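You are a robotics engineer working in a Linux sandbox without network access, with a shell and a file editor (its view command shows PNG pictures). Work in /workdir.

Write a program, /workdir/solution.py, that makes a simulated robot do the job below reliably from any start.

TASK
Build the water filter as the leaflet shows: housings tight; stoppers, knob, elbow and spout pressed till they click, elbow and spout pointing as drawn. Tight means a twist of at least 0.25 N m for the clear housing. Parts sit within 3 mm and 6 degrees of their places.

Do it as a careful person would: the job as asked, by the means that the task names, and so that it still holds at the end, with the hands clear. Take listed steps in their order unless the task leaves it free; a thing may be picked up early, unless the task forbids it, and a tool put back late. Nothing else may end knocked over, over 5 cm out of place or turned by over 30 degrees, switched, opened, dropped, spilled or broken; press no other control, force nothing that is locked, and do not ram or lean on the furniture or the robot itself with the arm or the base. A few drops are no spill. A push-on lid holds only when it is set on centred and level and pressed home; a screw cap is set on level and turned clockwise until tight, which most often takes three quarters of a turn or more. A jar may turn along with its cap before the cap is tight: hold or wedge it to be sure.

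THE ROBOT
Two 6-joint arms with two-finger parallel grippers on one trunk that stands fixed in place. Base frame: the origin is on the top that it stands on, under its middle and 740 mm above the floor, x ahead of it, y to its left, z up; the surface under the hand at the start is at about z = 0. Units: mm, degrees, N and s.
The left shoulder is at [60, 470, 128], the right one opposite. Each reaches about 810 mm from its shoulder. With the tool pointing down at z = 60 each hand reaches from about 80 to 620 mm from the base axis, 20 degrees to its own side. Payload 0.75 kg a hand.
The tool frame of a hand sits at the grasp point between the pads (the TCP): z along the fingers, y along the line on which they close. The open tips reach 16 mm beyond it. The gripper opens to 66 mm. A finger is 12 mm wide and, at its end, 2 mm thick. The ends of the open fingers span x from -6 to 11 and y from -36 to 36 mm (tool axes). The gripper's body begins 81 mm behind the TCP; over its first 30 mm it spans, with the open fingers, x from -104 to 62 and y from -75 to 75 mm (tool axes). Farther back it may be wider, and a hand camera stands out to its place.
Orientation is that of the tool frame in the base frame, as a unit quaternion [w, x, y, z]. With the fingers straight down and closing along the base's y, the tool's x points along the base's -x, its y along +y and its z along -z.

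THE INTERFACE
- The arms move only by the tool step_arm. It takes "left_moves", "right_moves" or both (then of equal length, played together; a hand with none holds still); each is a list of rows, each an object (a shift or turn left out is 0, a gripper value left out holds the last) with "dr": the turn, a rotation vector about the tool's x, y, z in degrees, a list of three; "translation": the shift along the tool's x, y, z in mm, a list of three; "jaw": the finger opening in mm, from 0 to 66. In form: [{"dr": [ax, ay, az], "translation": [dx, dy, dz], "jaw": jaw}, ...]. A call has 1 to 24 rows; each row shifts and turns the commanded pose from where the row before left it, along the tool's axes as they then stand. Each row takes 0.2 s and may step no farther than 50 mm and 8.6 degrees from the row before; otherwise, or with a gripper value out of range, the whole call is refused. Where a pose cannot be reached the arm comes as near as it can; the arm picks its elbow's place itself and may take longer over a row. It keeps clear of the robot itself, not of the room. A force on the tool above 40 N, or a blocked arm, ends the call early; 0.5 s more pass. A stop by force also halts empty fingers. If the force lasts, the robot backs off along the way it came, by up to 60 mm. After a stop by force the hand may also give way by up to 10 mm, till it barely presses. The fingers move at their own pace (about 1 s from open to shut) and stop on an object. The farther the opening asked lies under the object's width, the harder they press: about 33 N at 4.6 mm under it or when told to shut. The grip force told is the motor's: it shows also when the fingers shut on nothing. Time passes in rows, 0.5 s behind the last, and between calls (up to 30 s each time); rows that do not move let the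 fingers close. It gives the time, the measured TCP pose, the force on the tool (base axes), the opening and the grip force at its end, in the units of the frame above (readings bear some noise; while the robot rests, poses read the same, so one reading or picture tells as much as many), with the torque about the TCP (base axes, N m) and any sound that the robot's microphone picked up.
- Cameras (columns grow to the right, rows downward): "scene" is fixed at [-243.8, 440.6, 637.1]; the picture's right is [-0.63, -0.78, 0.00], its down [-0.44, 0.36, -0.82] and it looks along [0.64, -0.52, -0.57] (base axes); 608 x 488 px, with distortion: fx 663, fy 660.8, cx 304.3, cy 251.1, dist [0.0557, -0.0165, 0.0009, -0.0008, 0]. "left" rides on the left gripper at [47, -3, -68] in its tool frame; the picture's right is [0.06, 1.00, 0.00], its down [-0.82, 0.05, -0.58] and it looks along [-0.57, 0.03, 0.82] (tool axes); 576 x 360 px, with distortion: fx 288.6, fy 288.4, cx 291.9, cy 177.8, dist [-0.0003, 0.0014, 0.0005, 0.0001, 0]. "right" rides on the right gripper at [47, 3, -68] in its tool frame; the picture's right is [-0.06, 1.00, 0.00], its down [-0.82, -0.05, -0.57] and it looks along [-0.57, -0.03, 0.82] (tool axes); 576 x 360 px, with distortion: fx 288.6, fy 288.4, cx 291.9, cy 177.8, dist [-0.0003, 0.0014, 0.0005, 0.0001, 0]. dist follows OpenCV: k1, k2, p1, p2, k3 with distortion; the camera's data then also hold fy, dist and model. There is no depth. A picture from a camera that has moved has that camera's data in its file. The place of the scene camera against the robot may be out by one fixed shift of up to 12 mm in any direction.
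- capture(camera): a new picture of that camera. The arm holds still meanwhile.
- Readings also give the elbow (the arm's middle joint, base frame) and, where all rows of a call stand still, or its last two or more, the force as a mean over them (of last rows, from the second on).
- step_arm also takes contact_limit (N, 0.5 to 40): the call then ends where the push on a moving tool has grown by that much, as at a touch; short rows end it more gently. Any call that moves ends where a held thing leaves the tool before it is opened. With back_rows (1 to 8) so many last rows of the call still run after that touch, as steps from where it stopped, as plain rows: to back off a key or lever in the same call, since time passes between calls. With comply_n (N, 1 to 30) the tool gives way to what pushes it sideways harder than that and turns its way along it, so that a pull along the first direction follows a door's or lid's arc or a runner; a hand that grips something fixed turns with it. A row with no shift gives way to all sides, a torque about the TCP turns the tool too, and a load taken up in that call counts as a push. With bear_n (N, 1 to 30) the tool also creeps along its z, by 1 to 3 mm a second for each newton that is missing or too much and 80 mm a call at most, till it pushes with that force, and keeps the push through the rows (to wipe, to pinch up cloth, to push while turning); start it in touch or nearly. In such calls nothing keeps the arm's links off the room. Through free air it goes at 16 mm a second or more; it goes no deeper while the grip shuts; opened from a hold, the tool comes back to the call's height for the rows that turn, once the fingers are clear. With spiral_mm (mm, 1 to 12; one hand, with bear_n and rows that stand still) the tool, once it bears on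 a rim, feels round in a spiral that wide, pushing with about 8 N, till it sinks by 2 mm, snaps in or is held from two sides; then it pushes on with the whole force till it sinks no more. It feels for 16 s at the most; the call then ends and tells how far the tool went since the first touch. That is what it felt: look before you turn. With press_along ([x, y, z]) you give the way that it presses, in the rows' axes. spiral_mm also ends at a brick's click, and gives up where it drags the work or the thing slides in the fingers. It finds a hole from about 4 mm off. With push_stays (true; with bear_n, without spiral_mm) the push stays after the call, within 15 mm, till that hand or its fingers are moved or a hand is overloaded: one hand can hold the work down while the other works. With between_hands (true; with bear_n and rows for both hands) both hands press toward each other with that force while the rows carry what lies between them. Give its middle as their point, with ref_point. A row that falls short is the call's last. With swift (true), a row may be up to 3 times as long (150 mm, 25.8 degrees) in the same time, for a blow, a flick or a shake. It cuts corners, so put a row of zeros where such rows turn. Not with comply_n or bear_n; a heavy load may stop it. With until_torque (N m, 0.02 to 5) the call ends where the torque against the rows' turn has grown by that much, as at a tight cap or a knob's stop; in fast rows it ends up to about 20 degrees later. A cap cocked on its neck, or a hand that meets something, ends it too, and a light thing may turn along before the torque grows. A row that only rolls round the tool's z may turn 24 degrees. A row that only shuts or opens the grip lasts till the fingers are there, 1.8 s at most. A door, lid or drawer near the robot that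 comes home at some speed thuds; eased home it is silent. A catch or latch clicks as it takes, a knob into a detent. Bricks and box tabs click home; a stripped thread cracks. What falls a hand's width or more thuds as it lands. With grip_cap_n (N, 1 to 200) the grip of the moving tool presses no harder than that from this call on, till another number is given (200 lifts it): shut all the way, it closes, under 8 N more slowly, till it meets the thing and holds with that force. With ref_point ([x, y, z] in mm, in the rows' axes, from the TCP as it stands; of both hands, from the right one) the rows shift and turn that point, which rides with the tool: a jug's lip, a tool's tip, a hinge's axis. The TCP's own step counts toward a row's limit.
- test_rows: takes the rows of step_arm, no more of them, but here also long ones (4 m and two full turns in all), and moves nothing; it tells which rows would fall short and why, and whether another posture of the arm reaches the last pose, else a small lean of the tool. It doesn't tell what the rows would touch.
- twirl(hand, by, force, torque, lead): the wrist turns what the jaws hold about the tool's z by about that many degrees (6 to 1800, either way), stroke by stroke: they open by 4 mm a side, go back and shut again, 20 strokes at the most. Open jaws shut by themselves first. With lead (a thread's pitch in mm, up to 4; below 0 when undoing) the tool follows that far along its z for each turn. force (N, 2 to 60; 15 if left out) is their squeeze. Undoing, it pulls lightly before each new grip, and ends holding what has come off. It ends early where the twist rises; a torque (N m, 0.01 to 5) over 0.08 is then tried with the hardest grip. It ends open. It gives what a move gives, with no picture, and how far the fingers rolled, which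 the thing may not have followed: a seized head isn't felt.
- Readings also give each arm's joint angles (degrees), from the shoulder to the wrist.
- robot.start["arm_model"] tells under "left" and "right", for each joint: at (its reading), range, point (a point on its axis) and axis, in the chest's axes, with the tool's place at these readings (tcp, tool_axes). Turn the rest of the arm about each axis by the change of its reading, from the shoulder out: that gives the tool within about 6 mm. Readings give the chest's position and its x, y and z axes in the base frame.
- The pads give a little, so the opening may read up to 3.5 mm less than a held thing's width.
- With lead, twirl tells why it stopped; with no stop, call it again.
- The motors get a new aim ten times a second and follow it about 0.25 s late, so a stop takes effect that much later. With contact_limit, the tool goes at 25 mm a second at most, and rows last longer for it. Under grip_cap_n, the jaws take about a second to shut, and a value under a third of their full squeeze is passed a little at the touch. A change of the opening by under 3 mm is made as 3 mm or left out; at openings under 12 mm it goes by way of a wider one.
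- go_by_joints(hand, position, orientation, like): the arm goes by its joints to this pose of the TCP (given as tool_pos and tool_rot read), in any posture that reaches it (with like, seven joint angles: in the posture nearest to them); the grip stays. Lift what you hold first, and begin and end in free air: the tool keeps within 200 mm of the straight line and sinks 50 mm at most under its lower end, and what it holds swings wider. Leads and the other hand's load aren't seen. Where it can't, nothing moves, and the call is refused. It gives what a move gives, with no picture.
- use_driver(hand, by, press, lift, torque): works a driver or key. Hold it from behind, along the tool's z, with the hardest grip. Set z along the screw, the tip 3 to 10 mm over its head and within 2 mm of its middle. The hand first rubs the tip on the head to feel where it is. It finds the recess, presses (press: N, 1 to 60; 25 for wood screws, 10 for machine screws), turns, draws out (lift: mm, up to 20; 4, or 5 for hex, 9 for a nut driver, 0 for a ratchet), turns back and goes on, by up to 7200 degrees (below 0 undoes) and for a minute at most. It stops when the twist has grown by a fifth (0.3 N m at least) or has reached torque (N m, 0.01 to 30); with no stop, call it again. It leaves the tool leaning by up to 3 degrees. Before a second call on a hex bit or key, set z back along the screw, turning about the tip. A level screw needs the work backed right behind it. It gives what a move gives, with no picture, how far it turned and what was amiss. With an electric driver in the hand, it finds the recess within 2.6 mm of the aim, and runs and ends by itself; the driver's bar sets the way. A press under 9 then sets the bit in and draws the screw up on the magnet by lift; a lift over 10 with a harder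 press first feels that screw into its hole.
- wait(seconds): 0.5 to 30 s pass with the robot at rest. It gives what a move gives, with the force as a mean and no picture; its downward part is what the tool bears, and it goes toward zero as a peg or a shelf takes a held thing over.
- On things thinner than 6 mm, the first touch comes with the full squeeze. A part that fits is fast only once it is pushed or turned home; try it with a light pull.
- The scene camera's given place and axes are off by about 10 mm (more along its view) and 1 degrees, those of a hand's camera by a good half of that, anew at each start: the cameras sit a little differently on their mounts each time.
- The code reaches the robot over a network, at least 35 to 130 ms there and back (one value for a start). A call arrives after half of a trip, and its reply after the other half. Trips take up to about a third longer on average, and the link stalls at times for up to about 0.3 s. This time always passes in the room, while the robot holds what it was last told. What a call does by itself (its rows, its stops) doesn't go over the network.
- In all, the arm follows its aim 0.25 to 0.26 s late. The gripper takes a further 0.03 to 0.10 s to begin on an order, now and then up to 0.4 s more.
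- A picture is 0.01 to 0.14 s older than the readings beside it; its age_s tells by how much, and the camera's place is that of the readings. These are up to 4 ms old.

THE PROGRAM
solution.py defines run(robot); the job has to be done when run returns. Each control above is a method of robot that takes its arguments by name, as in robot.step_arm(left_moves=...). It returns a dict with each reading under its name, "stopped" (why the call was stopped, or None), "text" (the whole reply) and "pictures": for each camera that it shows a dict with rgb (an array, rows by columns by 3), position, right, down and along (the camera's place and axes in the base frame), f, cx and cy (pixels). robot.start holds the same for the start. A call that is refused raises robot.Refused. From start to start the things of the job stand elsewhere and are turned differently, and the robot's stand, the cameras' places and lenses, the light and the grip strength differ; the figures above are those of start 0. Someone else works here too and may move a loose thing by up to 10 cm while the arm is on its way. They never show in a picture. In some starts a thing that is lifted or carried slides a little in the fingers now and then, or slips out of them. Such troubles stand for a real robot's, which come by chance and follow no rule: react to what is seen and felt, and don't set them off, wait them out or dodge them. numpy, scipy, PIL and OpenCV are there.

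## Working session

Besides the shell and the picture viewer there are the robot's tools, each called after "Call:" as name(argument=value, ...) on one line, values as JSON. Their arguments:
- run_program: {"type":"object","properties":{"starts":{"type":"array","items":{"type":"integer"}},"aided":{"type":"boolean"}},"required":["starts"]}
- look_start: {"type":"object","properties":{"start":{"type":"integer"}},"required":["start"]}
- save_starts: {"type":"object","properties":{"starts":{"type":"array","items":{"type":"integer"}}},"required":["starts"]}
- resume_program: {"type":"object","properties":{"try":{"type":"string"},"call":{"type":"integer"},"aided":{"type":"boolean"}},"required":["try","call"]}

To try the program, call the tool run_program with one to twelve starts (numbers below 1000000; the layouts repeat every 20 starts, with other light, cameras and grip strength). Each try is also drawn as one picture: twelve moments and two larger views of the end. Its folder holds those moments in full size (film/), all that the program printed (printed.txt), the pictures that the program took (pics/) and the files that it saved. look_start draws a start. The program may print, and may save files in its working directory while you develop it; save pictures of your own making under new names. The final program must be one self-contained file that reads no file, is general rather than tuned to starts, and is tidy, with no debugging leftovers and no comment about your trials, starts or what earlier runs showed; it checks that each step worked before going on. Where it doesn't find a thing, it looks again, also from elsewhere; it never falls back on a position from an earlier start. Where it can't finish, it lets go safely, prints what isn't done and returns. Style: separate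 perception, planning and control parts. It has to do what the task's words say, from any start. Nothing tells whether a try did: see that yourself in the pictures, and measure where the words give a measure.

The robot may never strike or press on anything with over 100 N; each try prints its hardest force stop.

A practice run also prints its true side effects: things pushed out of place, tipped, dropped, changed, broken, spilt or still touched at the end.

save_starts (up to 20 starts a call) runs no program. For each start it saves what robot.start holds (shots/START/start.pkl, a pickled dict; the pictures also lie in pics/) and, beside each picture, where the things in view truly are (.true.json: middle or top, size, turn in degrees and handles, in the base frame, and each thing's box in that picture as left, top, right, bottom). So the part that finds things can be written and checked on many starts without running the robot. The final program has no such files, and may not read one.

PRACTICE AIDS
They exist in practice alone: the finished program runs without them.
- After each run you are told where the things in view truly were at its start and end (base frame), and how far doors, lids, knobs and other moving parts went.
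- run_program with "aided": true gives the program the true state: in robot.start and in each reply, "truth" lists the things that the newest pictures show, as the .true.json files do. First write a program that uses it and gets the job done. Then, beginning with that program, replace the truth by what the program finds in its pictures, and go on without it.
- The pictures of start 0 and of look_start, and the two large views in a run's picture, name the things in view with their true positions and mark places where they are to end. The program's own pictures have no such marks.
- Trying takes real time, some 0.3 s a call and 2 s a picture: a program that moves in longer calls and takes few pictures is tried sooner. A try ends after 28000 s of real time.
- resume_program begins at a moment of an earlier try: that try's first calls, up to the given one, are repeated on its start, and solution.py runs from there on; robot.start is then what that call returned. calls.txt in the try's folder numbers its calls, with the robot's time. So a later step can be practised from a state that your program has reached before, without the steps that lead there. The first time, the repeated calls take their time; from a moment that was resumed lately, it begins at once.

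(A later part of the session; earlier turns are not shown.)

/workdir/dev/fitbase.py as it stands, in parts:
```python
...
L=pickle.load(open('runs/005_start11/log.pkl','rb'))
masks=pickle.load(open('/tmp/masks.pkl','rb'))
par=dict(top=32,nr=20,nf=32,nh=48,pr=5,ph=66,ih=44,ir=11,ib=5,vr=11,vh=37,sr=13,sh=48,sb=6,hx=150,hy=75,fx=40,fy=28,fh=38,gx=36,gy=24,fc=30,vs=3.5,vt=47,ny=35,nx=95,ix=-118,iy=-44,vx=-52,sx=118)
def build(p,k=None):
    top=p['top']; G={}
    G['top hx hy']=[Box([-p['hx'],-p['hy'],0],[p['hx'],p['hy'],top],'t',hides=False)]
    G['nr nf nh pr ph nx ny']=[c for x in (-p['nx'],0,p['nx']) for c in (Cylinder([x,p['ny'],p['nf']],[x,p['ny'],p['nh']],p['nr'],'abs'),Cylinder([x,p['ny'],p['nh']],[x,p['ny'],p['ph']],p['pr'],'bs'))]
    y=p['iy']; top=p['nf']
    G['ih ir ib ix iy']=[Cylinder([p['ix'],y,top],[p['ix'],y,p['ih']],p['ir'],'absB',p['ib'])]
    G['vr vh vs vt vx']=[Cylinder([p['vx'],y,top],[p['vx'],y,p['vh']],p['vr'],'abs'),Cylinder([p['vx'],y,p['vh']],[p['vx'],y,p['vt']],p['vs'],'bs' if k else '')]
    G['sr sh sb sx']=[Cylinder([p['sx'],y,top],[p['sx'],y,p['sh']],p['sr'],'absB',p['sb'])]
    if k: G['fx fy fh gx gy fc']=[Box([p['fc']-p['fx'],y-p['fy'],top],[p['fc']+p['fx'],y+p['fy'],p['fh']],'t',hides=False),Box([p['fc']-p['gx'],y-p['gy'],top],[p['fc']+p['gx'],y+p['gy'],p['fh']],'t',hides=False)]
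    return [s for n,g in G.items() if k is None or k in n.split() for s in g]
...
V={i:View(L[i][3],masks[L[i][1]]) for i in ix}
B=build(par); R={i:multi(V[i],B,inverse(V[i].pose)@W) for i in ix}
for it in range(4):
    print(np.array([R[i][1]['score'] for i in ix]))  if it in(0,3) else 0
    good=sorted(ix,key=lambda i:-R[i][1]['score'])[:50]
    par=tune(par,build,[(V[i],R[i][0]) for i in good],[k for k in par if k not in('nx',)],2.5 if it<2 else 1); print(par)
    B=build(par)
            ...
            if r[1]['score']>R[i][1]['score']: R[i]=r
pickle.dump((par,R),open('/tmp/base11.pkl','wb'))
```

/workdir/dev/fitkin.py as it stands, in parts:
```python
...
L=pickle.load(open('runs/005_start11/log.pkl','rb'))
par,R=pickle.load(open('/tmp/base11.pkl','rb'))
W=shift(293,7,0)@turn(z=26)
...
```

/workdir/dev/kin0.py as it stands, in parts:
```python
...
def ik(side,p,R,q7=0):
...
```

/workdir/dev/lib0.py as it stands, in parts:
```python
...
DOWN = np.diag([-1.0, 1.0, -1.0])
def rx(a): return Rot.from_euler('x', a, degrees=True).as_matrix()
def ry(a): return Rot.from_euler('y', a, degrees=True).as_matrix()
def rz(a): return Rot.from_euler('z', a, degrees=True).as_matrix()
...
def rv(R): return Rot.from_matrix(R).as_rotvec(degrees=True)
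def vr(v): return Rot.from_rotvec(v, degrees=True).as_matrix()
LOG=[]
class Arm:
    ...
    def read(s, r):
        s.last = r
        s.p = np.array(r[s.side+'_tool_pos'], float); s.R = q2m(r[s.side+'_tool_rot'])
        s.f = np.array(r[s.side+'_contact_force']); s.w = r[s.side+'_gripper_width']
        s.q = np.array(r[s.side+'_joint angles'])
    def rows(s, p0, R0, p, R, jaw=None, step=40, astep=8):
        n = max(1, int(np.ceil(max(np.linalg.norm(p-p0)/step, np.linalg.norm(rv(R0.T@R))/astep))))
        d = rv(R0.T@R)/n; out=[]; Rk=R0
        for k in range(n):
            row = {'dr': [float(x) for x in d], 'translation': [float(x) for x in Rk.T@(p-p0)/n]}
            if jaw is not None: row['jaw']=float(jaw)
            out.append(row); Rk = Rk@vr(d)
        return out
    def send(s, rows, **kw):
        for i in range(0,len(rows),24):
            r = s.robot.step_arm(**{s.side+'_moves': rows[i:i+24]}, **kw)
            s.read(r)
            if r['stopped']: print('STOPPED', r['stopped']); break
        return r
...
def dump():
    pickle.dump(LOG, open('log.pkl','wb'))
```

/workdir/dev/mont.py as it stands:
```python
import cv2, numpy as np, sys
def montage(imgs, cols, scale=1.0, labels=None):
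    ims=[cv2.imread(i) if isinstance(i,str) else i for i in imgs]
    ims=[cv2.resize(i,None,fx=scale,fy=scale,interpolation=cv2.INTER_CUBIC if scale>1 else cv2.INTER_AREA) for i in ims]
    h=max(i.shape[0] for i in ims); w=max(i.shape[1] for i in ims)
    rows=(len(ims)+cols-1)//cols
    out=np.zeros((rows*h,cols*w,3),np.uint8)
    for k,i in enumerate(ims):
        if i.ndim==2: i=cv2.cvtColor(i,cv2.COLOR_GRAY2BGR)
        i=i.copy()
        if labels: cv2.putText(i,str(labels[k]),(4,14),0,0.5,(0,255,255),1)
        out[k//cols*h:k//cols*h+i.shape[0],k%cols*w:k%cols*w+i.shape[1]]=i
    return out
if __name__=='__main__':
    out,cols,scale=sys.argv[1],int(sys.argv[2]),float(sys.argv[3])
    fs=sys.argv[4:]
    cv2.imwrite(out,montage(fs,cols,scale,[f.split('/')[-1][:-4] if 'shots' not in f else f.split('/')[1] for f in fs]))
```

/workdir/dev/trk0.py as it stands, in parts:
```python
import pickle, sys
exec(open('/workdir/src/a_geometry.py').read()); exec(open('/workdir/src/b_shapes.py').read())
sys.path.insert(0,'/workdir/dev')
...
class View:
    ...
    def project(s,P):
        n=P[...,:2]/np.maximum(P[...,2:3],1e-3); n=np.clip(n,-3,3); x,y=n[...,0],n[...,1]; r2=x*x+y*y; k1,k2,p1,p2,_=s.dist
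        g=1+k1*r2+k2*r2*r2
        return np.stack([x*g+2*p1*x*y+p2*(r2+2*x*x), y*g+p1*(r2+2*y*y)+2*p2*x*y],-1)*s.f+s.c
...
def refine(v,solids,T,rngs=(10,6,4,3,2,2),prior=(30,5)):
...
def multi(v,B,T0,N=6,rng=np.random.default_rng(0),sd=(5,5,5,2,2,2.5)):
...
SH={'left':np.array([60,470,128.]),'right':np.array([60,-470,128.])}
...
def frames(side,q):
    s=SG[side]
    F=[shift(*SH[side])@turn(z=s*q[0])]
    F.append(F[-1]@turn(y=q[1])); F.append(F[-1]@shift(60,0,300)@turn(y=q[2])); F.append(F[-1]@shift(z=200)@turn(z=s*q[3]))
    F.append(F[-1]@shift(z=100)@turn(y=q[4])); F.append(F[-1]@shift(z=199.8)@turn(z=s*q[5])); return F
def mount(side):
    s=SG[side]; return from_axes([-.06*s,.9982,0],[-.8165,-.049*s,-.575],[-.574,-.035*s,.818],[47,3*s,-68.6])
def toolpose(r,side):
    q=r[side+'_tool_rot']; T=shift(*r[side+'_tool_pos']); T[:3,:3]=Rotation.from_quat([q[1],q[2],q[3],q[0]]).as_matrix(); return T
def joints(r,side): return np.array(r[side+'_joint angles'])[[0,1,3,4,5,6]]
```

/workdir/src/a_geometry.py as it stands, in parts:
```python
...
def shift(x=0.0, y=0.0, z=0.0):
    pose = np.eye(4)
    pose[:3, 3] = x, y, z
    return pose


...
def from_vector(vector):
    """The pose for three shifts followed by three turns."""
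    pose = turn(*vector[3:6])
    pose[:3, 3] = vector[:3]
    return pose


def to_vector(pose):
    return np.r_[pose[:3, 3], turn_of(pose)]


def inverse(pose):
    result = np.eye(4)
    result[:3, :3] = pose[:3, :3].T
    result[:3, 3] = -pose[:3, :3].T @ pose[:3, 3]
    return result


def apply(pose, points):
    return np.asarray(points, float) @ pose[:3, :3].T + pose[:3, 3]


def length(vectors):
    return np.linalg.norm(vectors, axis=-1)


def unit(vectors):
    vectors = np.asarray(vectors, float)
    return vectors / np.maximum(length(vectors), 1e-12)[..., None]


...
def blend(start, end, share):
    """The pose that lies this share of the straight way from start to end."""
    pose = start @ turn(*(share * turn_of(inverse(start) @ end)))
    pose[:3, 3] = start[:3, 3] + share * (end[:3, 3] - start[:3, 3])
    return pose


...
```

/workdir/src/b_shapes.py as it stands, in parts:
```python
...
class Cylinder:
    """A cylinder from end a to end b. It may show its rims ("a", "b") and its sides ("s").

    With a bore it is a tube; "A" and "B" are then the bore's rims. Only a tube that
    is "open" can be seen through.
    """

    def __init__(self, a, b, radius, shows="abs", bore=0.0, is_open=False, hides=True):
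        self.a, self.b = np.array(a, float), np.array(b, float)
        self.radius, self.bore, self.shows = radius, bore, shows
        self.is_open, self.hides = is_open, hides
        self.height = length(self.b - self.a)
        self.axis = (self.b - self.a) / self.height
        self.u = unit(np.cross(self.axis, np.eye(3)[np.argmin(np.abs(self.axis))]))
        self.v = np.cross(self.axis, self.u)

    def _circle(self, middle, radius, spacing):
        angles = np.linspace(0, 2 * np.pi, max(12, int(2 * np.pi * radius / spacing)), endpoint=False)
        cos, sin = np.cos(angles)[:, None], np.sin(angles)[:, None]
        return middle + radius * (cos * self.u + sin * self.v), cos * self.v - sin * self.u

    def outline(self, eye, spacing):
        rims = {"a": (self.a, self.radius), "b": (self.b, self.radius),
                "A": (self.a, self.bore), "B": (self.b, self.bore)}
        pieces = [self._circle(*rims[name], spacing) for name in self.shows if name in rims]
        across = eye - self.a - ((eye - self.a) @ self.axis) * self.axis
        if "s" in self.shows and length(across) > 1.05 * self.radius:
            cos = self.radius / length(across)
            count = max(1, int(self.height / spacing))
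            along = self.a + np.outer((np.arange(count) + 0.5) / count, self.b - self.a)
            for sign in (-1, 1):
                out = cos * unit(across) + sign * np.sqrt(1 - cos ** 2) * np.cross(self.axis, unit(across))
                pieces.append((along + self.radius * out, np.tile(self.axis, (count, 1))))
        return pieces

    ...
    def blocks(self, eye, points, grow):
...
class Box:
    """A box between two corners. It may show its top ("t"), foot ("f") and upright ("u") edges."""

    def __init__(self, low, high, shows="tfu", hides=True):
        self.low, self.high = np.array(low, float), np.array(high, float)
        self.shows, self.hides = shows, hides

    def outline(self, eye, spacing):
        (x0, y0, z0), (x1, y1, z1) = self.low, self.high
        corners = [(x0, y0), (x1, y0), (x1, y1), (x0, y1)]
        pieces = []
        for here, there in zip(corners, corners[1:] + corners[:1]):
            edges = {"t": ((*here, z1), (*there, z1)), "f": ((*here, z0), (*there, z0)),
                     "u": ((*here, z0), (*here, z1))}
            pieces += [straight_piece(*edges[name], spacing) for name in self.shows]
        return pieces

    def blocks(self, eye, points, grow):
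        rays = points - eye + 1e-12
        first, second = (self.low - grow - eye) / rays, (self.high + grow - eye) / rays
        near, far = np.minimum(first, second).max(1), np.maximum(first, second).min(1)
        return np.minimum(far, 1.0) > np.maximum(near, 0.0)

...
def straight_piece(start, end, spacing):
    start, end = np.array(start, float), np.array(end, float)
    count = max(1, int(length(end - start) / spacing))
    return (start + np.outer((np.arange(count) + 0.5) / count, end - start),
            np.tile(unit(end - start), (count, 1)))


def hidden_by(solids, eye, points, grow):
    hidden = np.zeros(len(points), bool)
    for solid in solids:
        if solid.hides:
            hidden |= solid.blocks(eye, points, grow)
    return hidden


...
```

View /workdir/view/a.jpg

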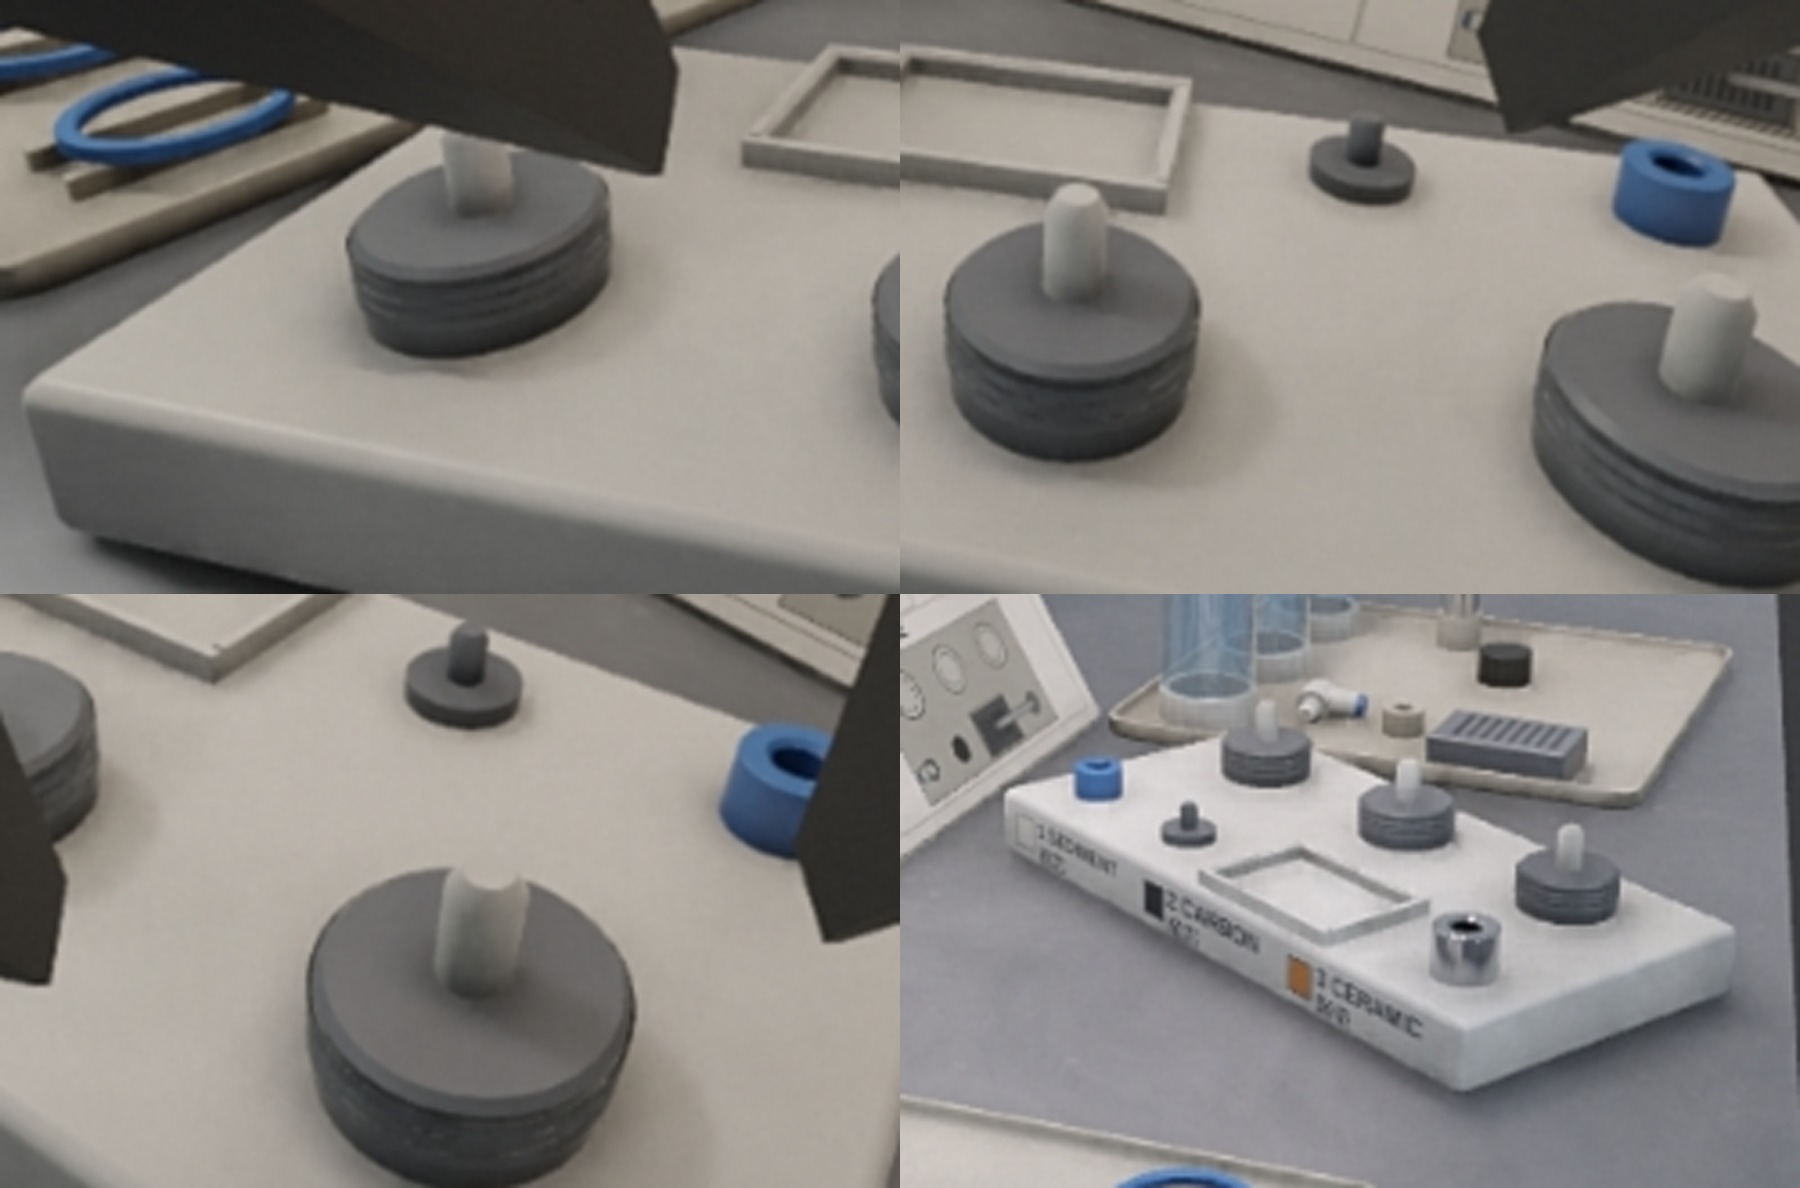

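```bash
cd /workdir && python3 - <<'E'
s=open('src/b_shapes.py').read()
s=s.replace('''    is "open" can be seen through.
''','''    is open can be seen through. A soft rim "b" is rounded and shows only against the background.
''')
s=s.replace('bore=0.0, is_open=False, hides=True):','bore=0.0, is_open=False, soft=0.0, hides=True):')
s=s.replace('self.is_open, self.hides = is_open, hides','self.is_open, self.soft, self.hides = is_open, soft, hides')
s=s.replace('''        pieces = [self._circle(*rims[name], spacing) for name in self.shows if name in rims]
''','''        pieces = []
        for name in filter(rims.get, self.shows):
            points, tangents = self._circle(*rims[name], spacing)
            if name == "b" and self.soft:
                points, tangents = rounded(points, tangents, unit(points - self.b), self.axis, self.soft, eye)
            pieces.append((points, tangents))
''')
s=s.replace('''    def __init__(self, low, high, shows="tfu", hides=True):''','''    def __init__(self, low, high, shows="tfu", soft=0.0, hides=True):''')
s=s.replace('self.shows, self.hides = shows, hides','self.shows, self.soft, self.hides = shows, soft, hides')
s=s.replace('''        pieces = []
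        for here, there in zip(corners, corners[1:] + corners[:1]):
            edges = {"t": ((*here, z1), (*there, z1)), "f": ((*here, z0), (*there, z0)),
                     "u": ((*here, z0), (*here, z1))}
            pieces += [straight_piece(*edges[name], spacing) for name in self.shows]
        return pieces
''','''        faces = np.array([(0, -1, 0), (1, 0, 0), (0, 1, 0), (-1, 0, 0)], float)
        pieces = []
        for k, (here, there) in enumerate(zip(corners, corners[1:] + corners[:1])):
            edges = {"t": ((*here, z1), (*there, z1), UP), "f": ((*here, z0), (*there, z0), -UP),
                     "u": ((*here, z0), (*here, z1), faces[k - 1])}
            for start, end, other_face in map(edges.get, self.shows):
                piece = straight_piece(start, end, spacing)
                pieces.append(rounded(*piece, faces[k], other_face, self.soft, eye) if self.soft else piece)
        return pieces
''')
s=s.replace('''def hidden_by(''','''def rounded(points, tangents, face, other_face, radius, eye):
    """The silhouette of an edge between two faces that is rounded by this radius."""
    core = points - radius * (face + other_face)
    out = unit(np.cross(tangents, core - eye))
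    out *= np.sign((out * (face + other_face)).sum(1))[:, None]
    on_edge = ((out * face).sum(1) > -0.03) & ((out * other_face).sum(1) > -0.03)
    return (core + radius * out)[on_edge], tangents[on_edge]


def hidden_by(''')
s=s.replace("hidden |= solid.blocks(eye, points, grow)","hidden |= solid.blocks(eye, points, grow - 0.3 * solid.soft)")
open('src/b_shapes.py','w').write(s)
s=open('dev/fitbase.py').read()
s=s.replace("Box([-p['hx'],-p['hy'],0],[p['hx'],p['hy'],top],'t',hides=False)","Box([-p['hx'],-p['hy'],2],[p['hx'],p['hy'],top],'tu',soft=p['so'])").replace("G['top hx hy']","G['top hx hy so']")
s=s.replace("p['nr'],'abs')","p['nr'],'abs',soft=p['ns'])").replace("p['pr'],'bs')","p['pr'],'bs',soft=2.5)").replace("'nr nf nh pr","'ns nr nf nh pr")
s=s.replace("nr=20,","nr=21,so=3,ns=2,").replace("vr=11,vh=37,sr=13,sh=48,sb=6","vr=12,vh=36,sr=13,sh=50,sb=6.5")
s=s.replace("R={i:multi(V[i],B,inverse(V[i].pose)@W) for i in ix}","R=pickle.load(open('/tmp/base11.pkl','rb'))[1]; R={i:refine(V[i],B,R[i][0]@shift(z=2),(4,3,2,2)) for i in ix}")
s=s.replace("[k for k in par if k not in('nx',)],2.5 if it<2 else 1","[k for k in par if k not in('nx ny nf ix iy vx sx fx fy gx gy fh fc'.split())],1.2").replace("range(4)","range(2)").replace("open('/tmp/base11.pkl','wb')","open('/tmp/base11b.pkl','wb')")
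open('dev/fitbase.py','w').write(s)
E
python3 dev/fitbase.py; sed -i 's/base11.pkl/base11b.pkl/' dev/fitkin.py; python3 dev/fitkin.py | grep -v sd
```

```text
[0.75 0.77 0.71 0.73 0.77 0.82 0.74 0.83 0.8  0.84 0.83 0.83 0.85 0.84 0.86 0.8  0.74 0.77 0.76 0.83 0.87 0.72 0.79 0.81 0.83 0.82 0.79 0.82 0.79 0.8  0.86 0.82 0.73 0.67 0.76 0.77 0.74 0.72 0.78
 0.8  0.59 0.62 0.6  0.6  0.58 0.87 0.8  0.82 0.79 0.75 0.8  0.85 0.85 0.73 0.81 0.89 0.89 0.88 0.91 0.89 0.82 0.77 0.79 0.79 0.72 0.79 0.8  0.87 0.78 0.83 0.8  0.79 0.79 0.78 0.82 0.72 0.83 0.75
 0.86 0.81 0.77 0.86 0.61 0.69 0.81 0.87 0.87 0.88 0.86 0.87 0.82 0.77]
{'top': 31.83, 'nr': 20.99, 'so': 3.01, 'ns': 1.91, 'nf': 32, 'nh': 47.95, 'pr': 4.89, 'ph': 64.84, 'ih': 44.82, 'ir': 10.89, 'ib': 4.97, 'vr': 12.18, 'vh': 36.49, 'sr': 13.26, 'sh': 51.2, 'sb': 6.69, 'hx': 149.98, 'hy': 74.99, 'fx': 40, 'fy': 28, 'fh': 38, 'gx': 36, 'gy': 24, 'fc': 30, 'vs': 3.23, 'vt': 47.51, 'ny': 35, 'nx': 95, 'ix': -118, 'iy': -44, 'vx': -52, 'sx': 118}
{'top': 31.74, 'nr': 20.96, 'so': 3.02, 'ns': 1.78, 'nf': 32, 'nh': 47.84, 'pr': 5.02, 'ph': 64.6, 'ih': 45.04, 'ir': 10.85, 'ib': 4.95, 'vr': 12.18, 'vh': 36.49, 'sr': 13.23, 'sh': 51.27, 'sb': 6.67, 'hx': 149.96, 'hy': 74.97, 'fx': 40, 'fy': 28, 'fh': 38, 'gx': 36, 'gy': 24, 'fc': 30, 'vs': 3.28, 'vt': 46.96, 'ny': 35, 'nx': 95, 'ix': -118, 'iy': -44, 'vx': -52, 'sx': 118}
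cam vs tool [-0.37 -0.19 -0.05 -0.02 -0.    0.1 ] [0.27 0.3  0.35 0.08 0.09 0.07]
right off cost 281.27722355561787 54 res [1.11 1.27 0.44 0.31 0.24 0.18] 
  off [ 1.55  0.46 -0.14 -3.91 -0.15  0.38] flex [ 0.  0. -0. -0. -0.  0.] mount [ 3.57  4.09 -4.83 -0.17 -0.3  -0.4 ] base [-3.67 -0.44  3.08  0.79  0.04  0.02] 
right off+flex cost 276.1191390456802 54 res [1.09 1.23 0.45 0.29 0.24 0.18] 
  off [ 1.53  0.5  -0.05 -3.91 -0.08  0.35] flex [ 0.   -0.01 -0.05 -0.48 -0.39  0.37] mount [ 3.63  4.81 -5.8  -0.13 -0.33 -0.38] base [-3.55 -0.42  4.94  0.81  0.02 -0.  ] 
right all cost 157.36946799902668 54 res [0.97 1.15 0.38 0.26 0.22 0.17] 
  off [ 1.54  0.49  0.13 -3.79 -0.1   0.32] flex [-0.    0.   -0.06 -0.3  -0.38 -0.15] mount [ 3.54  4.55 -5.68 -0.16 -0.33 -0.22] base [-4.82 -0.26  3.43  0.98  0.32 -0.08] 
[ 0.    7.18  3.65 -0.01  0.09 -0.  ] [0.   1.27 0.09 0.14 0.1  0.01]
cam vs tool [ 0.57 -0.01  0.07  0.06  0.04  0.12] [0.34 0.22 0.38 0.09 0.09 0.08]
left off cost 168.7524573413359 32 res [0.94 1.41 0.78 0.28 0.21 0.2 ] 
  off [-2.94 -0.97 -0.5   5.42  3.38 -1.22] flex [-0.  0.  0. -0.  0.  0.] mount [ 2.66 -0.84 -1.7   0.37  0.16  0.05] base [-0.03 -1.63  6.17  0.01 -0.14  0.63] 
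left off+flex cost 166.1282086556993 32 res [0.96 1.45 0.77 0.31 0.21 0.2 ] 
  off [-2.94 -1.13 -0.73  5.41  3.4  -1.25] flex [-0.    0.01  0.07 -0.33 -0.16  0.28] mount [ 2.62 -0.35 -2.33  0.43  0.19  0.02] base [-0.03 -1.41  7.39  0.   -0.14  0.62] 
left all cost 105.02416215535204 32 res [0.78 1.59 0.65 0.34 0.16 0.18] 
  off [-2.38 -0.1  -0.43  5.21  3.28 -1.23] flex [ 0.    0.01 -0.03  0.28  0.41 -0.  ] mount [ 2.1  -0.69 -0.49  0.57  0.33  0.22] base [-3.64 -0.22 -3.08  1.05 -0.54  0.08] 
[ 0.    6.67  3.62 -0.12  0.08  0.01] [0.   1.29 0.09 0.17 0.1  0.01]
```

```bash
cd /workdir && cat > dev/fitkin2.py <<'E'
exec(open('dev/fitkin.py').read().split("for side in")[0])
for side in ('right','left'):
    ix=[i for i in R if L[i][1]==side and R[i][1]['score']>0.72]
    Q=[joints(L[i][2],side) for i in ix]; TP=[toolpose(L[i][2],side) for i in ix]
    D=[inverse(frames(side,q)[-1])@t for q,t in zip(Q,TP)]; qm=np.mean(Q,0)
    CV=[np.linalg.inv(R[i][1]['H']) for i in ix]
    print('median sd',np.median([np.sqrt(np.diag(c)) for c in CV],0))
    CH=[np.linalg.cholesky(np.linalg.inv(c*1.0+np.diag([.15,.15,.15,.04,.04,.04])**2)).T for c in CV]
    for name,ud,gain,quad,bs in (('off D',1,1e-4,1e-4,1e-4),('off',0,1e-4,1e-4,1e-4),('off half',.5,1e-4,1e-4,1e-4),('base',0,1e-4,1e-4,1),('gain',0,2,1e-4,1e-4),('gain+quad',0,2,2,1e-4),('all',0,2,2,1)):
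        sd=np.array([3]*6+[gain]*6+[5]*3+[1]*3+[.3+5*bs,.3+5*bs,5*bs,bs,bs,.3]+[quad]*6)
        def err(x):
            x=x*sd
            return [to_vector(inverse(frames(side,q+x[:6]+x[6:12]*np.sin(np.radians(q-qm))+x[24:30]*(np.cos(np.radians(q-qm))-1))[-1]@blend(np.eye(4),d,ud)@mount(side)@from_vector(x[12:18]))@W@from_vector(x[18:24])@inverse(R[i][0])) for i,q,d in zip(ix,Q,D)]
        s=least_squares(lambda x:np.r_[np.concatenate([c@e for c,e in zip(CH,err(x))]),x],np.zeros(30),max_nfev=5)
        e=np.array(err(s.x)); x=s.x*sd
        print(side,name,'cost %.0f'%s.cost,len(ix),'res',e.std(0),'\n  off',x[:6],'gain',x[6:12],'mount',x[12:18],'base',x[18:24],'quad',x[24:])
E
python3 dev/fitkin2.py
```

```text
median sd [0.71 0.78 0.24 0.18 0.14 0.09]
right off D cost 917 54 res [1.62 1.96 0.68 0.48 0.32 0.22] 
  off [ 1.51  0.84 -0.21 -4.1  -0.2   0.57] gain [ 0. -0.  0.  0.  0. -0.] mount [ 3.65  4.42 -4.67 -0.06 -0.22 -0.85] base [-2.61 -2.06  0.    0.    0.    0.19] quad [-0. -0.  0.  0.  0.  0.]
right off cost 899 54 res [1.57 1.92 0.7  0.47 0.31 0.24] 
  off [ 1.53  0.79 -0.13 -4.14 -0.21  0.23] gain [ 0. -0.  0. -0.  0. -0.] mount [ 4.06  4.6  -4.75 -0.1  -0.49 -0.47] base [-2.5  -1.97 -0.    0.    0.    0.12] quad [-0. -0.  0. -0.  0.  0.]
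right off half cost 867 54 res [1.59 1.94 0.68 0.48 0.31 0.23] 
  off [ 1.52  0.82 -0.17 -4.12 -0.2   0.37] gain [ 0. -0.  0.  0.  0. -0.] mount [ 3.88  4.51 -4.71 -0.08 -0.37 -0.63] base [-2.55 -2.02 -0.    0.    0.    0.15] quad [-0. -0.  0.  0.  0.  0.]
right base cost 354 54 res [1.   1.19 0.41 0.27 0.21 0.18] 
  off [ 1.56  0.59  0.01 -3.84 -0.21  0.49] gain [ 0.  0. -0. -0.  0.  0.] mount [ 3.51  4.06 -4.77 -0.21 -0.3  -0.29] base [-4.37 -0.05  0.89  0.92  0.34 -0.09] quad [ 0. -0. -0.  0.  0.  0.]
right gain cost 842 54 res [1.56 1.86 0.72 0.44 0.31 0.22] 
  off [ 1.51  1.1  -0.38 -4.13 -0.24  0.17] gain [-0.18  0.08  0.33  0.19  0.46 -0.03] mount [ 4.09  5.36 -5.73 -0.11 -0.5  -0.49] base [-1.73 -1.38 -0.    0.    0.    0.17] quad [-0. -0.  0. -0.  0.  0.]
right gain+quad cost 774 54 res [1.56 1.83 0.71 0.45 0.3  0.21] 
  off [ 1.48  1.19 -0.42 -4.1  -0.25  0.15] gain [-0.26  0.11  0.47  0.24  0.58 -0.04] mount [ 4.34  5.59 -6.26 -0.14 -0.54 -0.53] base [-1.49 -1.19 -0.    0.    0.    0.2 ] quad [-1.48 -1.97  0.97  0.38 -0.04  0.04]
right all cost 288 54 res [0.96 1.09 0.41 0.25 0.2  0.15] 
  off [ 1.54  0.91  0.14 -3.82 -0.27  0.55] gain [-0.02  0.1   0.11 -0.09  0.24  0.08] mount [ 3.58  3.91 -4.94 -0.28 -0.33 -0.3 ] base [-5.3  -0.97 -2.73  0.71  0.64 -0.09] quad [ 0.24 -0.39 -0.03 -0.24  0.07  0.3 ]
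median sd [0.6  0.74 0.32 0.15 0.12 0.1 ]
left off D cost 561 32 res [1.18 1.28 0.93 0.3  0.24 0.27] 
  off [-3.02 -0.61 -0.29  5.45  3.02 -1.6 ] gain [-0.  0.  0. -0. -0.  0.] mount [ 2.65 -2.41 -0.33  0.36  0.21 -0.19] base [-0.05 -1.91  0.    0.   -0.    0.62] quad [ 0. -0.  0. -0.  0. -0.]
left off cost 562 32 res [1.25 1.26 0.86 0.29 0.27 0.28] 
  off [-3.02 -0.66 -0.19  5.46  3.05 -1.29] gain [-0.  0.  0. -0. -0.  0.] mount [ 2.95 -2.24 -0.56  0.28  0.04  0.08] base [-0.05 -1.76  0.    0.   -0.    0.6 ] quad [ 0. -0.  0. -0.  0. -0.]
left off half cost 536 32 res [1.21 1.26 0.88 0.29 0.25 0.27] 
  off [-3.02 -0.64 -0.24  5.46  3.04 -1.47] gain [-0.  0.  0. -0. -0.  0.] mount [ 2.78 -2.33 -0.45  0.32  0.14 -0.08] base [-0.05 -1.83  0.    0.   -0.    0.61] quad [ 0. -0.  0. -0.  0. -0.]
left base cost 271 32 res [0.84 1.61 0.58 0.33 0.2  0.17] 
  off [-2.38 -0.37 -0.53  5.26  3.44 -1.12] gain [-0.  0.  0. -0. -0. -0.] mount [ 2.32 -0.18 -1.66  0.42  0.29  0.26] base [-3.75 -0.57  0.99  0.72 -0.48  0.09] quad [-0. -0.  0. -0.  0.  0.]
left gain cost 455 32 res [1.19 1.14 0.92 0.25 0.24 0.23] 
  off [-3.11 -0.83 -0.48  5.44  3.45 -1.25] gain [ 0.11  0.66  0.51 -0.49 -0.03 -0.1 ] mount [ 2.99 -4.11  1.58  0.18  0.04  0.08] base [-0.05 -1.66  0.    0.   -0.    0.63] quad [ 0. -0.  0. -0.  0. -0.]
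left gain+quad cost 394 32 res [1.14 1.15 0.87 0.26 0.25 0.21] 
  off [-3.08 -0.87 -0.43  5.4   3.4  -1.31] gain [ 0.08  0.84  0.7  -0.34  0.15 -0.12] mount [ 2.94 -4.16  1.32  0.19  0.02  0.07] base [-0.05 -1.74  0.    0.   -0.    0.58] quad [ 1.57 -2.74  0.9  -1.35  0.01 -0.01]
left all cost 224 32 res [0.73 1.38 0.61 0.29 0.18 0.16] 
  off [-2.41  0.11 -0.91  5.26  3.45 -1.16] gain [-0.25  0.28  0.36 -0.35  0.03 -0.19] mount [ 2.43 -1.58 -0.15  0.4   0.25  0.24] base [-3.82 -1.98 -3.31  0.9  -0.39  0.09] quad [ 0.3  -1.48  0.41 -0.27 -0.08 -0.07]
```

```bash
cd /workdir && cat > dev/sfm.py <<'E'
exec(open('dev/fitkin.py').read().split("for side in")[0])
import itertools
from scipy.sparse import lil_matrix
masks=pickle.load(open('/tmp/masks.pkl','rb'))
ix=[i for i in R if R[i][1]['score']>0.55]
V={i:View(L[i][3],masks[L[i][1]]) for i in ix}; T={i:R[i][0] for i in ix}
sift=cv2.SIFT_create(contrastThreshold=0.02,enable_precise_upscale=True)
K={}
for i in ix:
    m=cv2.erode((V[i].free>0).astype(np.uint8),np.ones((9,9)))
    k,d=sift.detectAndCompute(cv2.cvtColor(V[i].rgb,cv2.COLOR_RGB2GRAY),m)
    ok=[j for j,kk in enumerate(k) if kk.size<9]
    K[i]=(np.array([k[j].pt for j in ok]),d[ok])
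def rays(i,uv):
    v=V[i]; n=cv2.undistortPoints(uv.reshape(-1,1,2),np.array([[v.f[0],0,v.c[0]],[0,v.f[1],v.c[1]],[0,0,1]]),v.dist).reshape(-1,2); return unit(np.c_[n,np.ones(len(n))])
bf=cv2.BFMatcher(); M=[]
for i,j in itertools.combinations(ix,2):
    if len(K[i][1])<3 or len(K[j][1])<3: continue
    ms=[a for a,b in bf.knnMatch(K[i][1],K[j][1],k=2) if a.distance<0.75*b.distance]
    if len(ms)<8: continue
    a=rays(i,K[i][0][[m.queryIdx for m in ms]]); b=rays(j,K[j][0][[m.trainIdx for m in ms]])
    E=T[i]@inverse(T[j]); n=unit(np.cross(E[:3,3],b@E[:3,:3].T)); ok=abs((n*a).sum(1))*288<4
    M+=[((i,m.queryIdx),(j,m.trainIdx)) for m,o in zip(ms,ok) if o]
par_={}
def find(a):
    while par_.setdefault(a,a)!=a: a=par_[a]
    return a
for a,b in M: par_[find(a)]=find(b)
tr={}
for a in list(par_): tr.setdefault(find(a),[]).append(a)
P=[];O=[]
for t in tr.values():
    if len(t)<3 or len({a for a,b in t})<len(t): continue
    A=np.zeros((3,3));b=np.zeros(3)
    for i,k in t:
        c=inverse(T[i]); d=c[:3,:3]@rays(i,K[i][0][k])[0]; N=np.eye(3)-np.outer(d,d); A+=N;b+=N@c[:3,3]
    if np.linalg.eigvalsh(A)[0]<0.01: continue
    p=np.linalg.solve(A,b)
    if max(length(V[i].project(apply(T[i],p))-K[i][0][k]) for i,k in t)<5:
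        O+=[(ix.index(i),len(P),*K[i][0][k]) for i,k in t]; P.append(p)
O=np.array(O); P=np.array(P); ci=O[:,0].astype(int); pi=O[:,1].astype(int); n=len(ix); print(len(P),len(O),np.bincount(ci))
CH=[np.linalg.cholesky(R[i][1]['H']).T for i in ix]
def f(x):
    Ts=np.array([from_vector(x[6*k:6*k+6])@T[i] for k,i in enumerate(ix)]); p=P+x[6*n:].reshape(-1,3)
    pc=np.einsum('nij,nj->ni',Ts[ci,:3,:3],p[pi])+Ts[ci,:3,3]
    return np.r_[((V[ix[0]].project(pc)-O[:,2:])/0.4).ravel(),np.concatenate([CH[k]@x[6*k:6*k+6]*.7 for k in range(n)])]
S=lil_matrix((2*len(O)+6*n,6*n+3*len(P)),dtype=int)
for r,(c,p) in enumerate(zip(ci,pi)): S[2*r:2*r+2,6*c:6*c+6]=1; S[2*r:2*r+2,6*n+3*p:6*n+3*p+3]=1
for k in range(n): S[2*len(O)+6*k:2*len(O)+6*k+6,6*k:6*k+6]=1
from scipy.optimize._numdiff import approx_derivative
from scipy.sparse.linalg import spsolve
from scipy.sparse import diags
x=np.zeros(S.shape[1])
for it in range(8):
    r=f(x); J=approx_derivative(f,x,sparsity=S,method='2-point',abs_step=1e-4); w=1/(1+(r/1.5)**2); w[2*len(O):]=1
    H=(J.T@diags(w)@J).tocsc(); x-=spsolve(H,J.T@(w*r))
print('median px',np.median(abs(f(x)[:2*len(O)]))*.4); print('pose change',x[:6*n].reshape(-1,6).std(0),x[:6*n].reshape(-1,6).mean(0))
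for k,i in enumerate(ix): R[i]=(from_vector(x[6*k:6*k+6])@T[i],dict(score=0.9 if (ci==k).sum()>15 else 0,H=H[6*k:6*k+6,6*k:6*k+6].toarray()/2))
pickle.dump((par,{i:R[i] for i in ix}),open('/tmp/base11c.pkl','wb'))
E
python3 dev/sfm.py; sed -i 's/base11b.pkl/base11c.pkl/' dev/fitkin.py; python3 dev/fitkin2.py | grep -A1 -E "half|base c|all"
```

```text
1173 7139 [186  38 304 143  72 132  42  23  56  96  63  52  55  68  52  84  55  78  10  54  25  77 160  99  74  21  13  18  21  18  63  19 140  37 111  17  30  95 180  28 252 261 243 247 253  60  62  62  69
 158  31  81  92  65  80  84  90  70  67  82  89  35  42  47  41  65  54  17  15  71  40  43  39  45  22 148  60  30  86  72  76  44 104  72 109  48  36  39  38  46  34 114]
median px 0.16010419195336567
pose change [0.98 1.08 0.42 0.23 0.2  0.16] [ 0.32 -0.15 -0.12 -0.05 -0.06 -0.04]
right off half cost 2053 58 res [0.97 1.38 0.76 0.25 0.13 0.09] 
  off [ 1.76  0.88 -0.16 -4.45 -0.17  0.73] gain [ 0.  0. -0. -0.  0. -0.] mount [ 2.32  4.86 -5.29 -0.05  0.05 -1.02] base [-2.87 -2.31 -0.    0.    0.    0.53] quad [0. 0. 0. 0. 0. 0.]
right base cost 321 58 res [0.38 0.4  0.33 0.1  0.09 0.07] 
  off [ 1.51  0.64  0.1  -3.85 -0.36  0.4 ] gain [ 0.  0. -0. -0.  0. -0.] mount [ 3.05  3.97 -4.52 -0.19 -0.22 -0.22] base [-3.91 -0.31 -0.24  0.95  0.39 -0.08] quad [-0.  0. -0. -0.  0.  0.]
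--
right all cost 275 58 res [0.41 0.37 0.33 0.09 0.09 0.06] 
  off [ 1.51  0.69  0.18 -3.85 -0.32  0.42] gain [ 0.06  0.1   0.09 -0.11  0.17 -0.  ] mount [ 3.03  3.95 -4.32 -0.18 -0.22 -0.22] base [-4.63 -0.9  -1.39  0.84  0.54 -0.08] quad [-0.07  0.26 -0.17 -0.16  0.08  0.1 ]
--
left off half cost 784 31 res [0.89 0.95 0.58 0.2  0.22 0.14] 
  off [-3.13 -0.68 -0.29  5.59  3.03 -1.64] gain [-0. -0.  0. -0. -0.  0.] mount [ 2.18 -3.48  0.32  0.26  0.3  -0.19] base [-0.07 -2.32  0.    0.   -0.    0.84] quad [ 0. -0.  0. -0.  0. -0.]
left base cost 217 31 res [0.49 0.72 0.34 0.15 0.13 0.08] 
  off [-2.35 -0.37 -0.44  5.24  3.37 -1.13] gain [ 0.  0.  0. -0. -0. -0.] mount [ 2.24 -0.28 -1.3   0.49  0.29  0.27] base [-3.99 -0.28  0.    0.76 -0.53  0.09] quad [-0.  0.  0. -0.  0.  0.]
--
left all cost 169 31 res [0.44 0.69 0.34 0.14 0.12 0.08] 
  off [-2.38 -0.1  -0.57  5.23  3.59 -1.12] gain [ 0.02  0.33  0.27 -0.44  0.05 -0.17] mount [ 2.35 -1.08 -0.09  0.47  0.3   0.27] base [-4.2   0.72 -3.46  1.14 -0.47  0.1 ] quad [-0.04 -0.3   0.16  0.07 -0.05 -0.04]
```

```bash
cd /workdir
cat dev/lib0.py dev/kin0.py > solution.py; cat >> solution.py <<'E'
def run(robot):
    L, A = Arm(robot,'left'), Arm(robot,'right')
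    rng=np.random.default_rng(0)
    L.go([300,400,250],DOWN)
    def go(p,R,tag,extra=0,**kw):
        p=np.array(p,float)
        r=A.send(A.rows(A.cp,A.cR,p,R,**kw)+[{}]*extra); A.cp,A.cR=p,R
        LOG.append((tag,p,R,ik('right',p,R),{k:v for k,v in r.items() if k.startswith('right') or k=='time'}))
    n=0
    while n<50:
        az=rng.uniform(0,70); r=rng.uniform(260,560)
        p=SH['right']*[1,1,0]+rz(az)@[r,0,rng.uniform(190,300)]
        R=rz(az)@ry(-rng.uniform(-15,40))@rx(rng.uniform(-20,20))@rz(rng.uniform(-80,80))@DOWN
        ok=p[0]<480
        for u in np.linspace(0,1,8):
            q=ik(A.side,A.cp+(p-A.cp)*u,A.cR@vr(rv(A.cR.T@R)*u))
            if q is None or q[3]<30 or q[5]>120 or q[5]<15 or q[1]>66 or abs(q[6])>160: ok=False
        if not ok or (p-R@[0,0,100])[0]<190: continue
        go(p,R,'big'); n+=1
        if n%10==0:
            go(p,R,'still'); go(p,R,'still',10)
    p=np.array([300,-100,150.]); R=rz(50)@DOWN
    go(p+[0,0,60],R,'big'); go(p,R,'big')
    for d in (rz(57)@[1.5,0,0],rz(57)@[0,1.5,0],[0,0,1.5]):
        for s in [1]*7+[-1]*10:
            p=p+s*np.array(d); go(p,R,'small')
    dump()
    print('\n'*1500+'.')
E
```

```text
(no output)
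```

Call:
run_program(starts=[11])

```text
start 11: the program ran to its end; ended at 196 s after 114 calls; force stops 0; side effects: none; picture: runs/006_start11/film.png
truly, at the start (base frame, mm): filter base middle [293.0, 7.0, 33.0], turned 26.0 degrees; seal ring middle [266.0, 374.0, 14.0], turned -90.0 degrees; sediment cartridge middle [443.0, 206.0, 49.0], turned -90.0 degrees; seal ring middle [266.0, 290.0, 14.0], turned -90.0 degrees; carbon cartridge middle [443.0, 374.0, 49.0], turned -90.0 degrees; seal ring middle [266.0, 206.0, 14.0], turned -90.0 degrees; ceramic cartridge middle [443.0, 290.0, 49.0], turned -90.0 degrees; drip catcher middle [263.0, -390.0, 14.0], turned -90.0 degrees; green stopper middle [363.0, 374.0, 13.0], turned -90.0 degrees; clear housing middle [446.0, -266.0, 72.0], turned -90.0 degrees; green stopper middle [334.0, 327.0, 13.0], turned 64.0 degrees; clear housing middle [446.0, -350.0, 72.0], turned -90.0 degrees; green stopper middle [331.0, 231.0, 13.0], turned -13.0 degrees; clear housing middle [446.0, -434.0, 72.0], turned -90.0 degrees; inlet elbow middle [353.0, -245.0, 12.0], turned 6.0 degrees; valve knob middle [298.0, -312.0, 13.0], turned 121.0 degrees
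truly, at the end (base frame, mm): filter base middle [293.0, 7.0, 33.0], turned 26.0 degrees; seal ring middle [266.0, 374.0, 14.0], turned -90.0 degrees; sediment cartridge middle [443.0, 206.0, 49.0], turned -90.0 degrees; seal ring middle [266.0, 290.0, 14.0], turned -90.0 degrees; carbon cartridge middle [443.0, 374.0, 49.0], turned -90.0 degrees; seal ring middle [266.0, 206.0, 14.0], turned -90.0 degrees; ceramic cartridge middle [443.0, 290.0, 49.0], turned -90.0 degrees; drip catcher middle [263.0, -390.0, 14.0], turned -90.0 degrees; green stopper middle [363.0, 374.0, 13.0], turned -90.0 degrees; clear housing middle [446.0, -266.0, 72.0], turned -90.0 degrees; green stopper middle [334.0, 327.0, 13.0], turned 64.0 degrees; clear housing middle [446.0, -350.0, 72.0], turned -90.0 degrees; green stopper middle [331.0, 231.0, 13.0], turned -13.0 degrees; clear housing middle [446.0, -434.0, 72.0], turned -90.0 degrees; inlet elbow middle [353.0, -245.0, 12.0], turned 6.0 degrees; valve knob middle [298.0, -312.0, 13.0], turned 121.0 degrees
left t 1.8 go [300. 400. 250.] err [1.8 2.1 0.4] [-0.23  0.    0.  ] f [ 7.5 -1.2  2.8] q [ 15.6 -20.3   0.  106.4   0.2  93.8  15.6]















































































































































































































































































































































































































































































































































































































































































































































































































































































































































































































































































































































































































































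












































































































































































































































































































.
```

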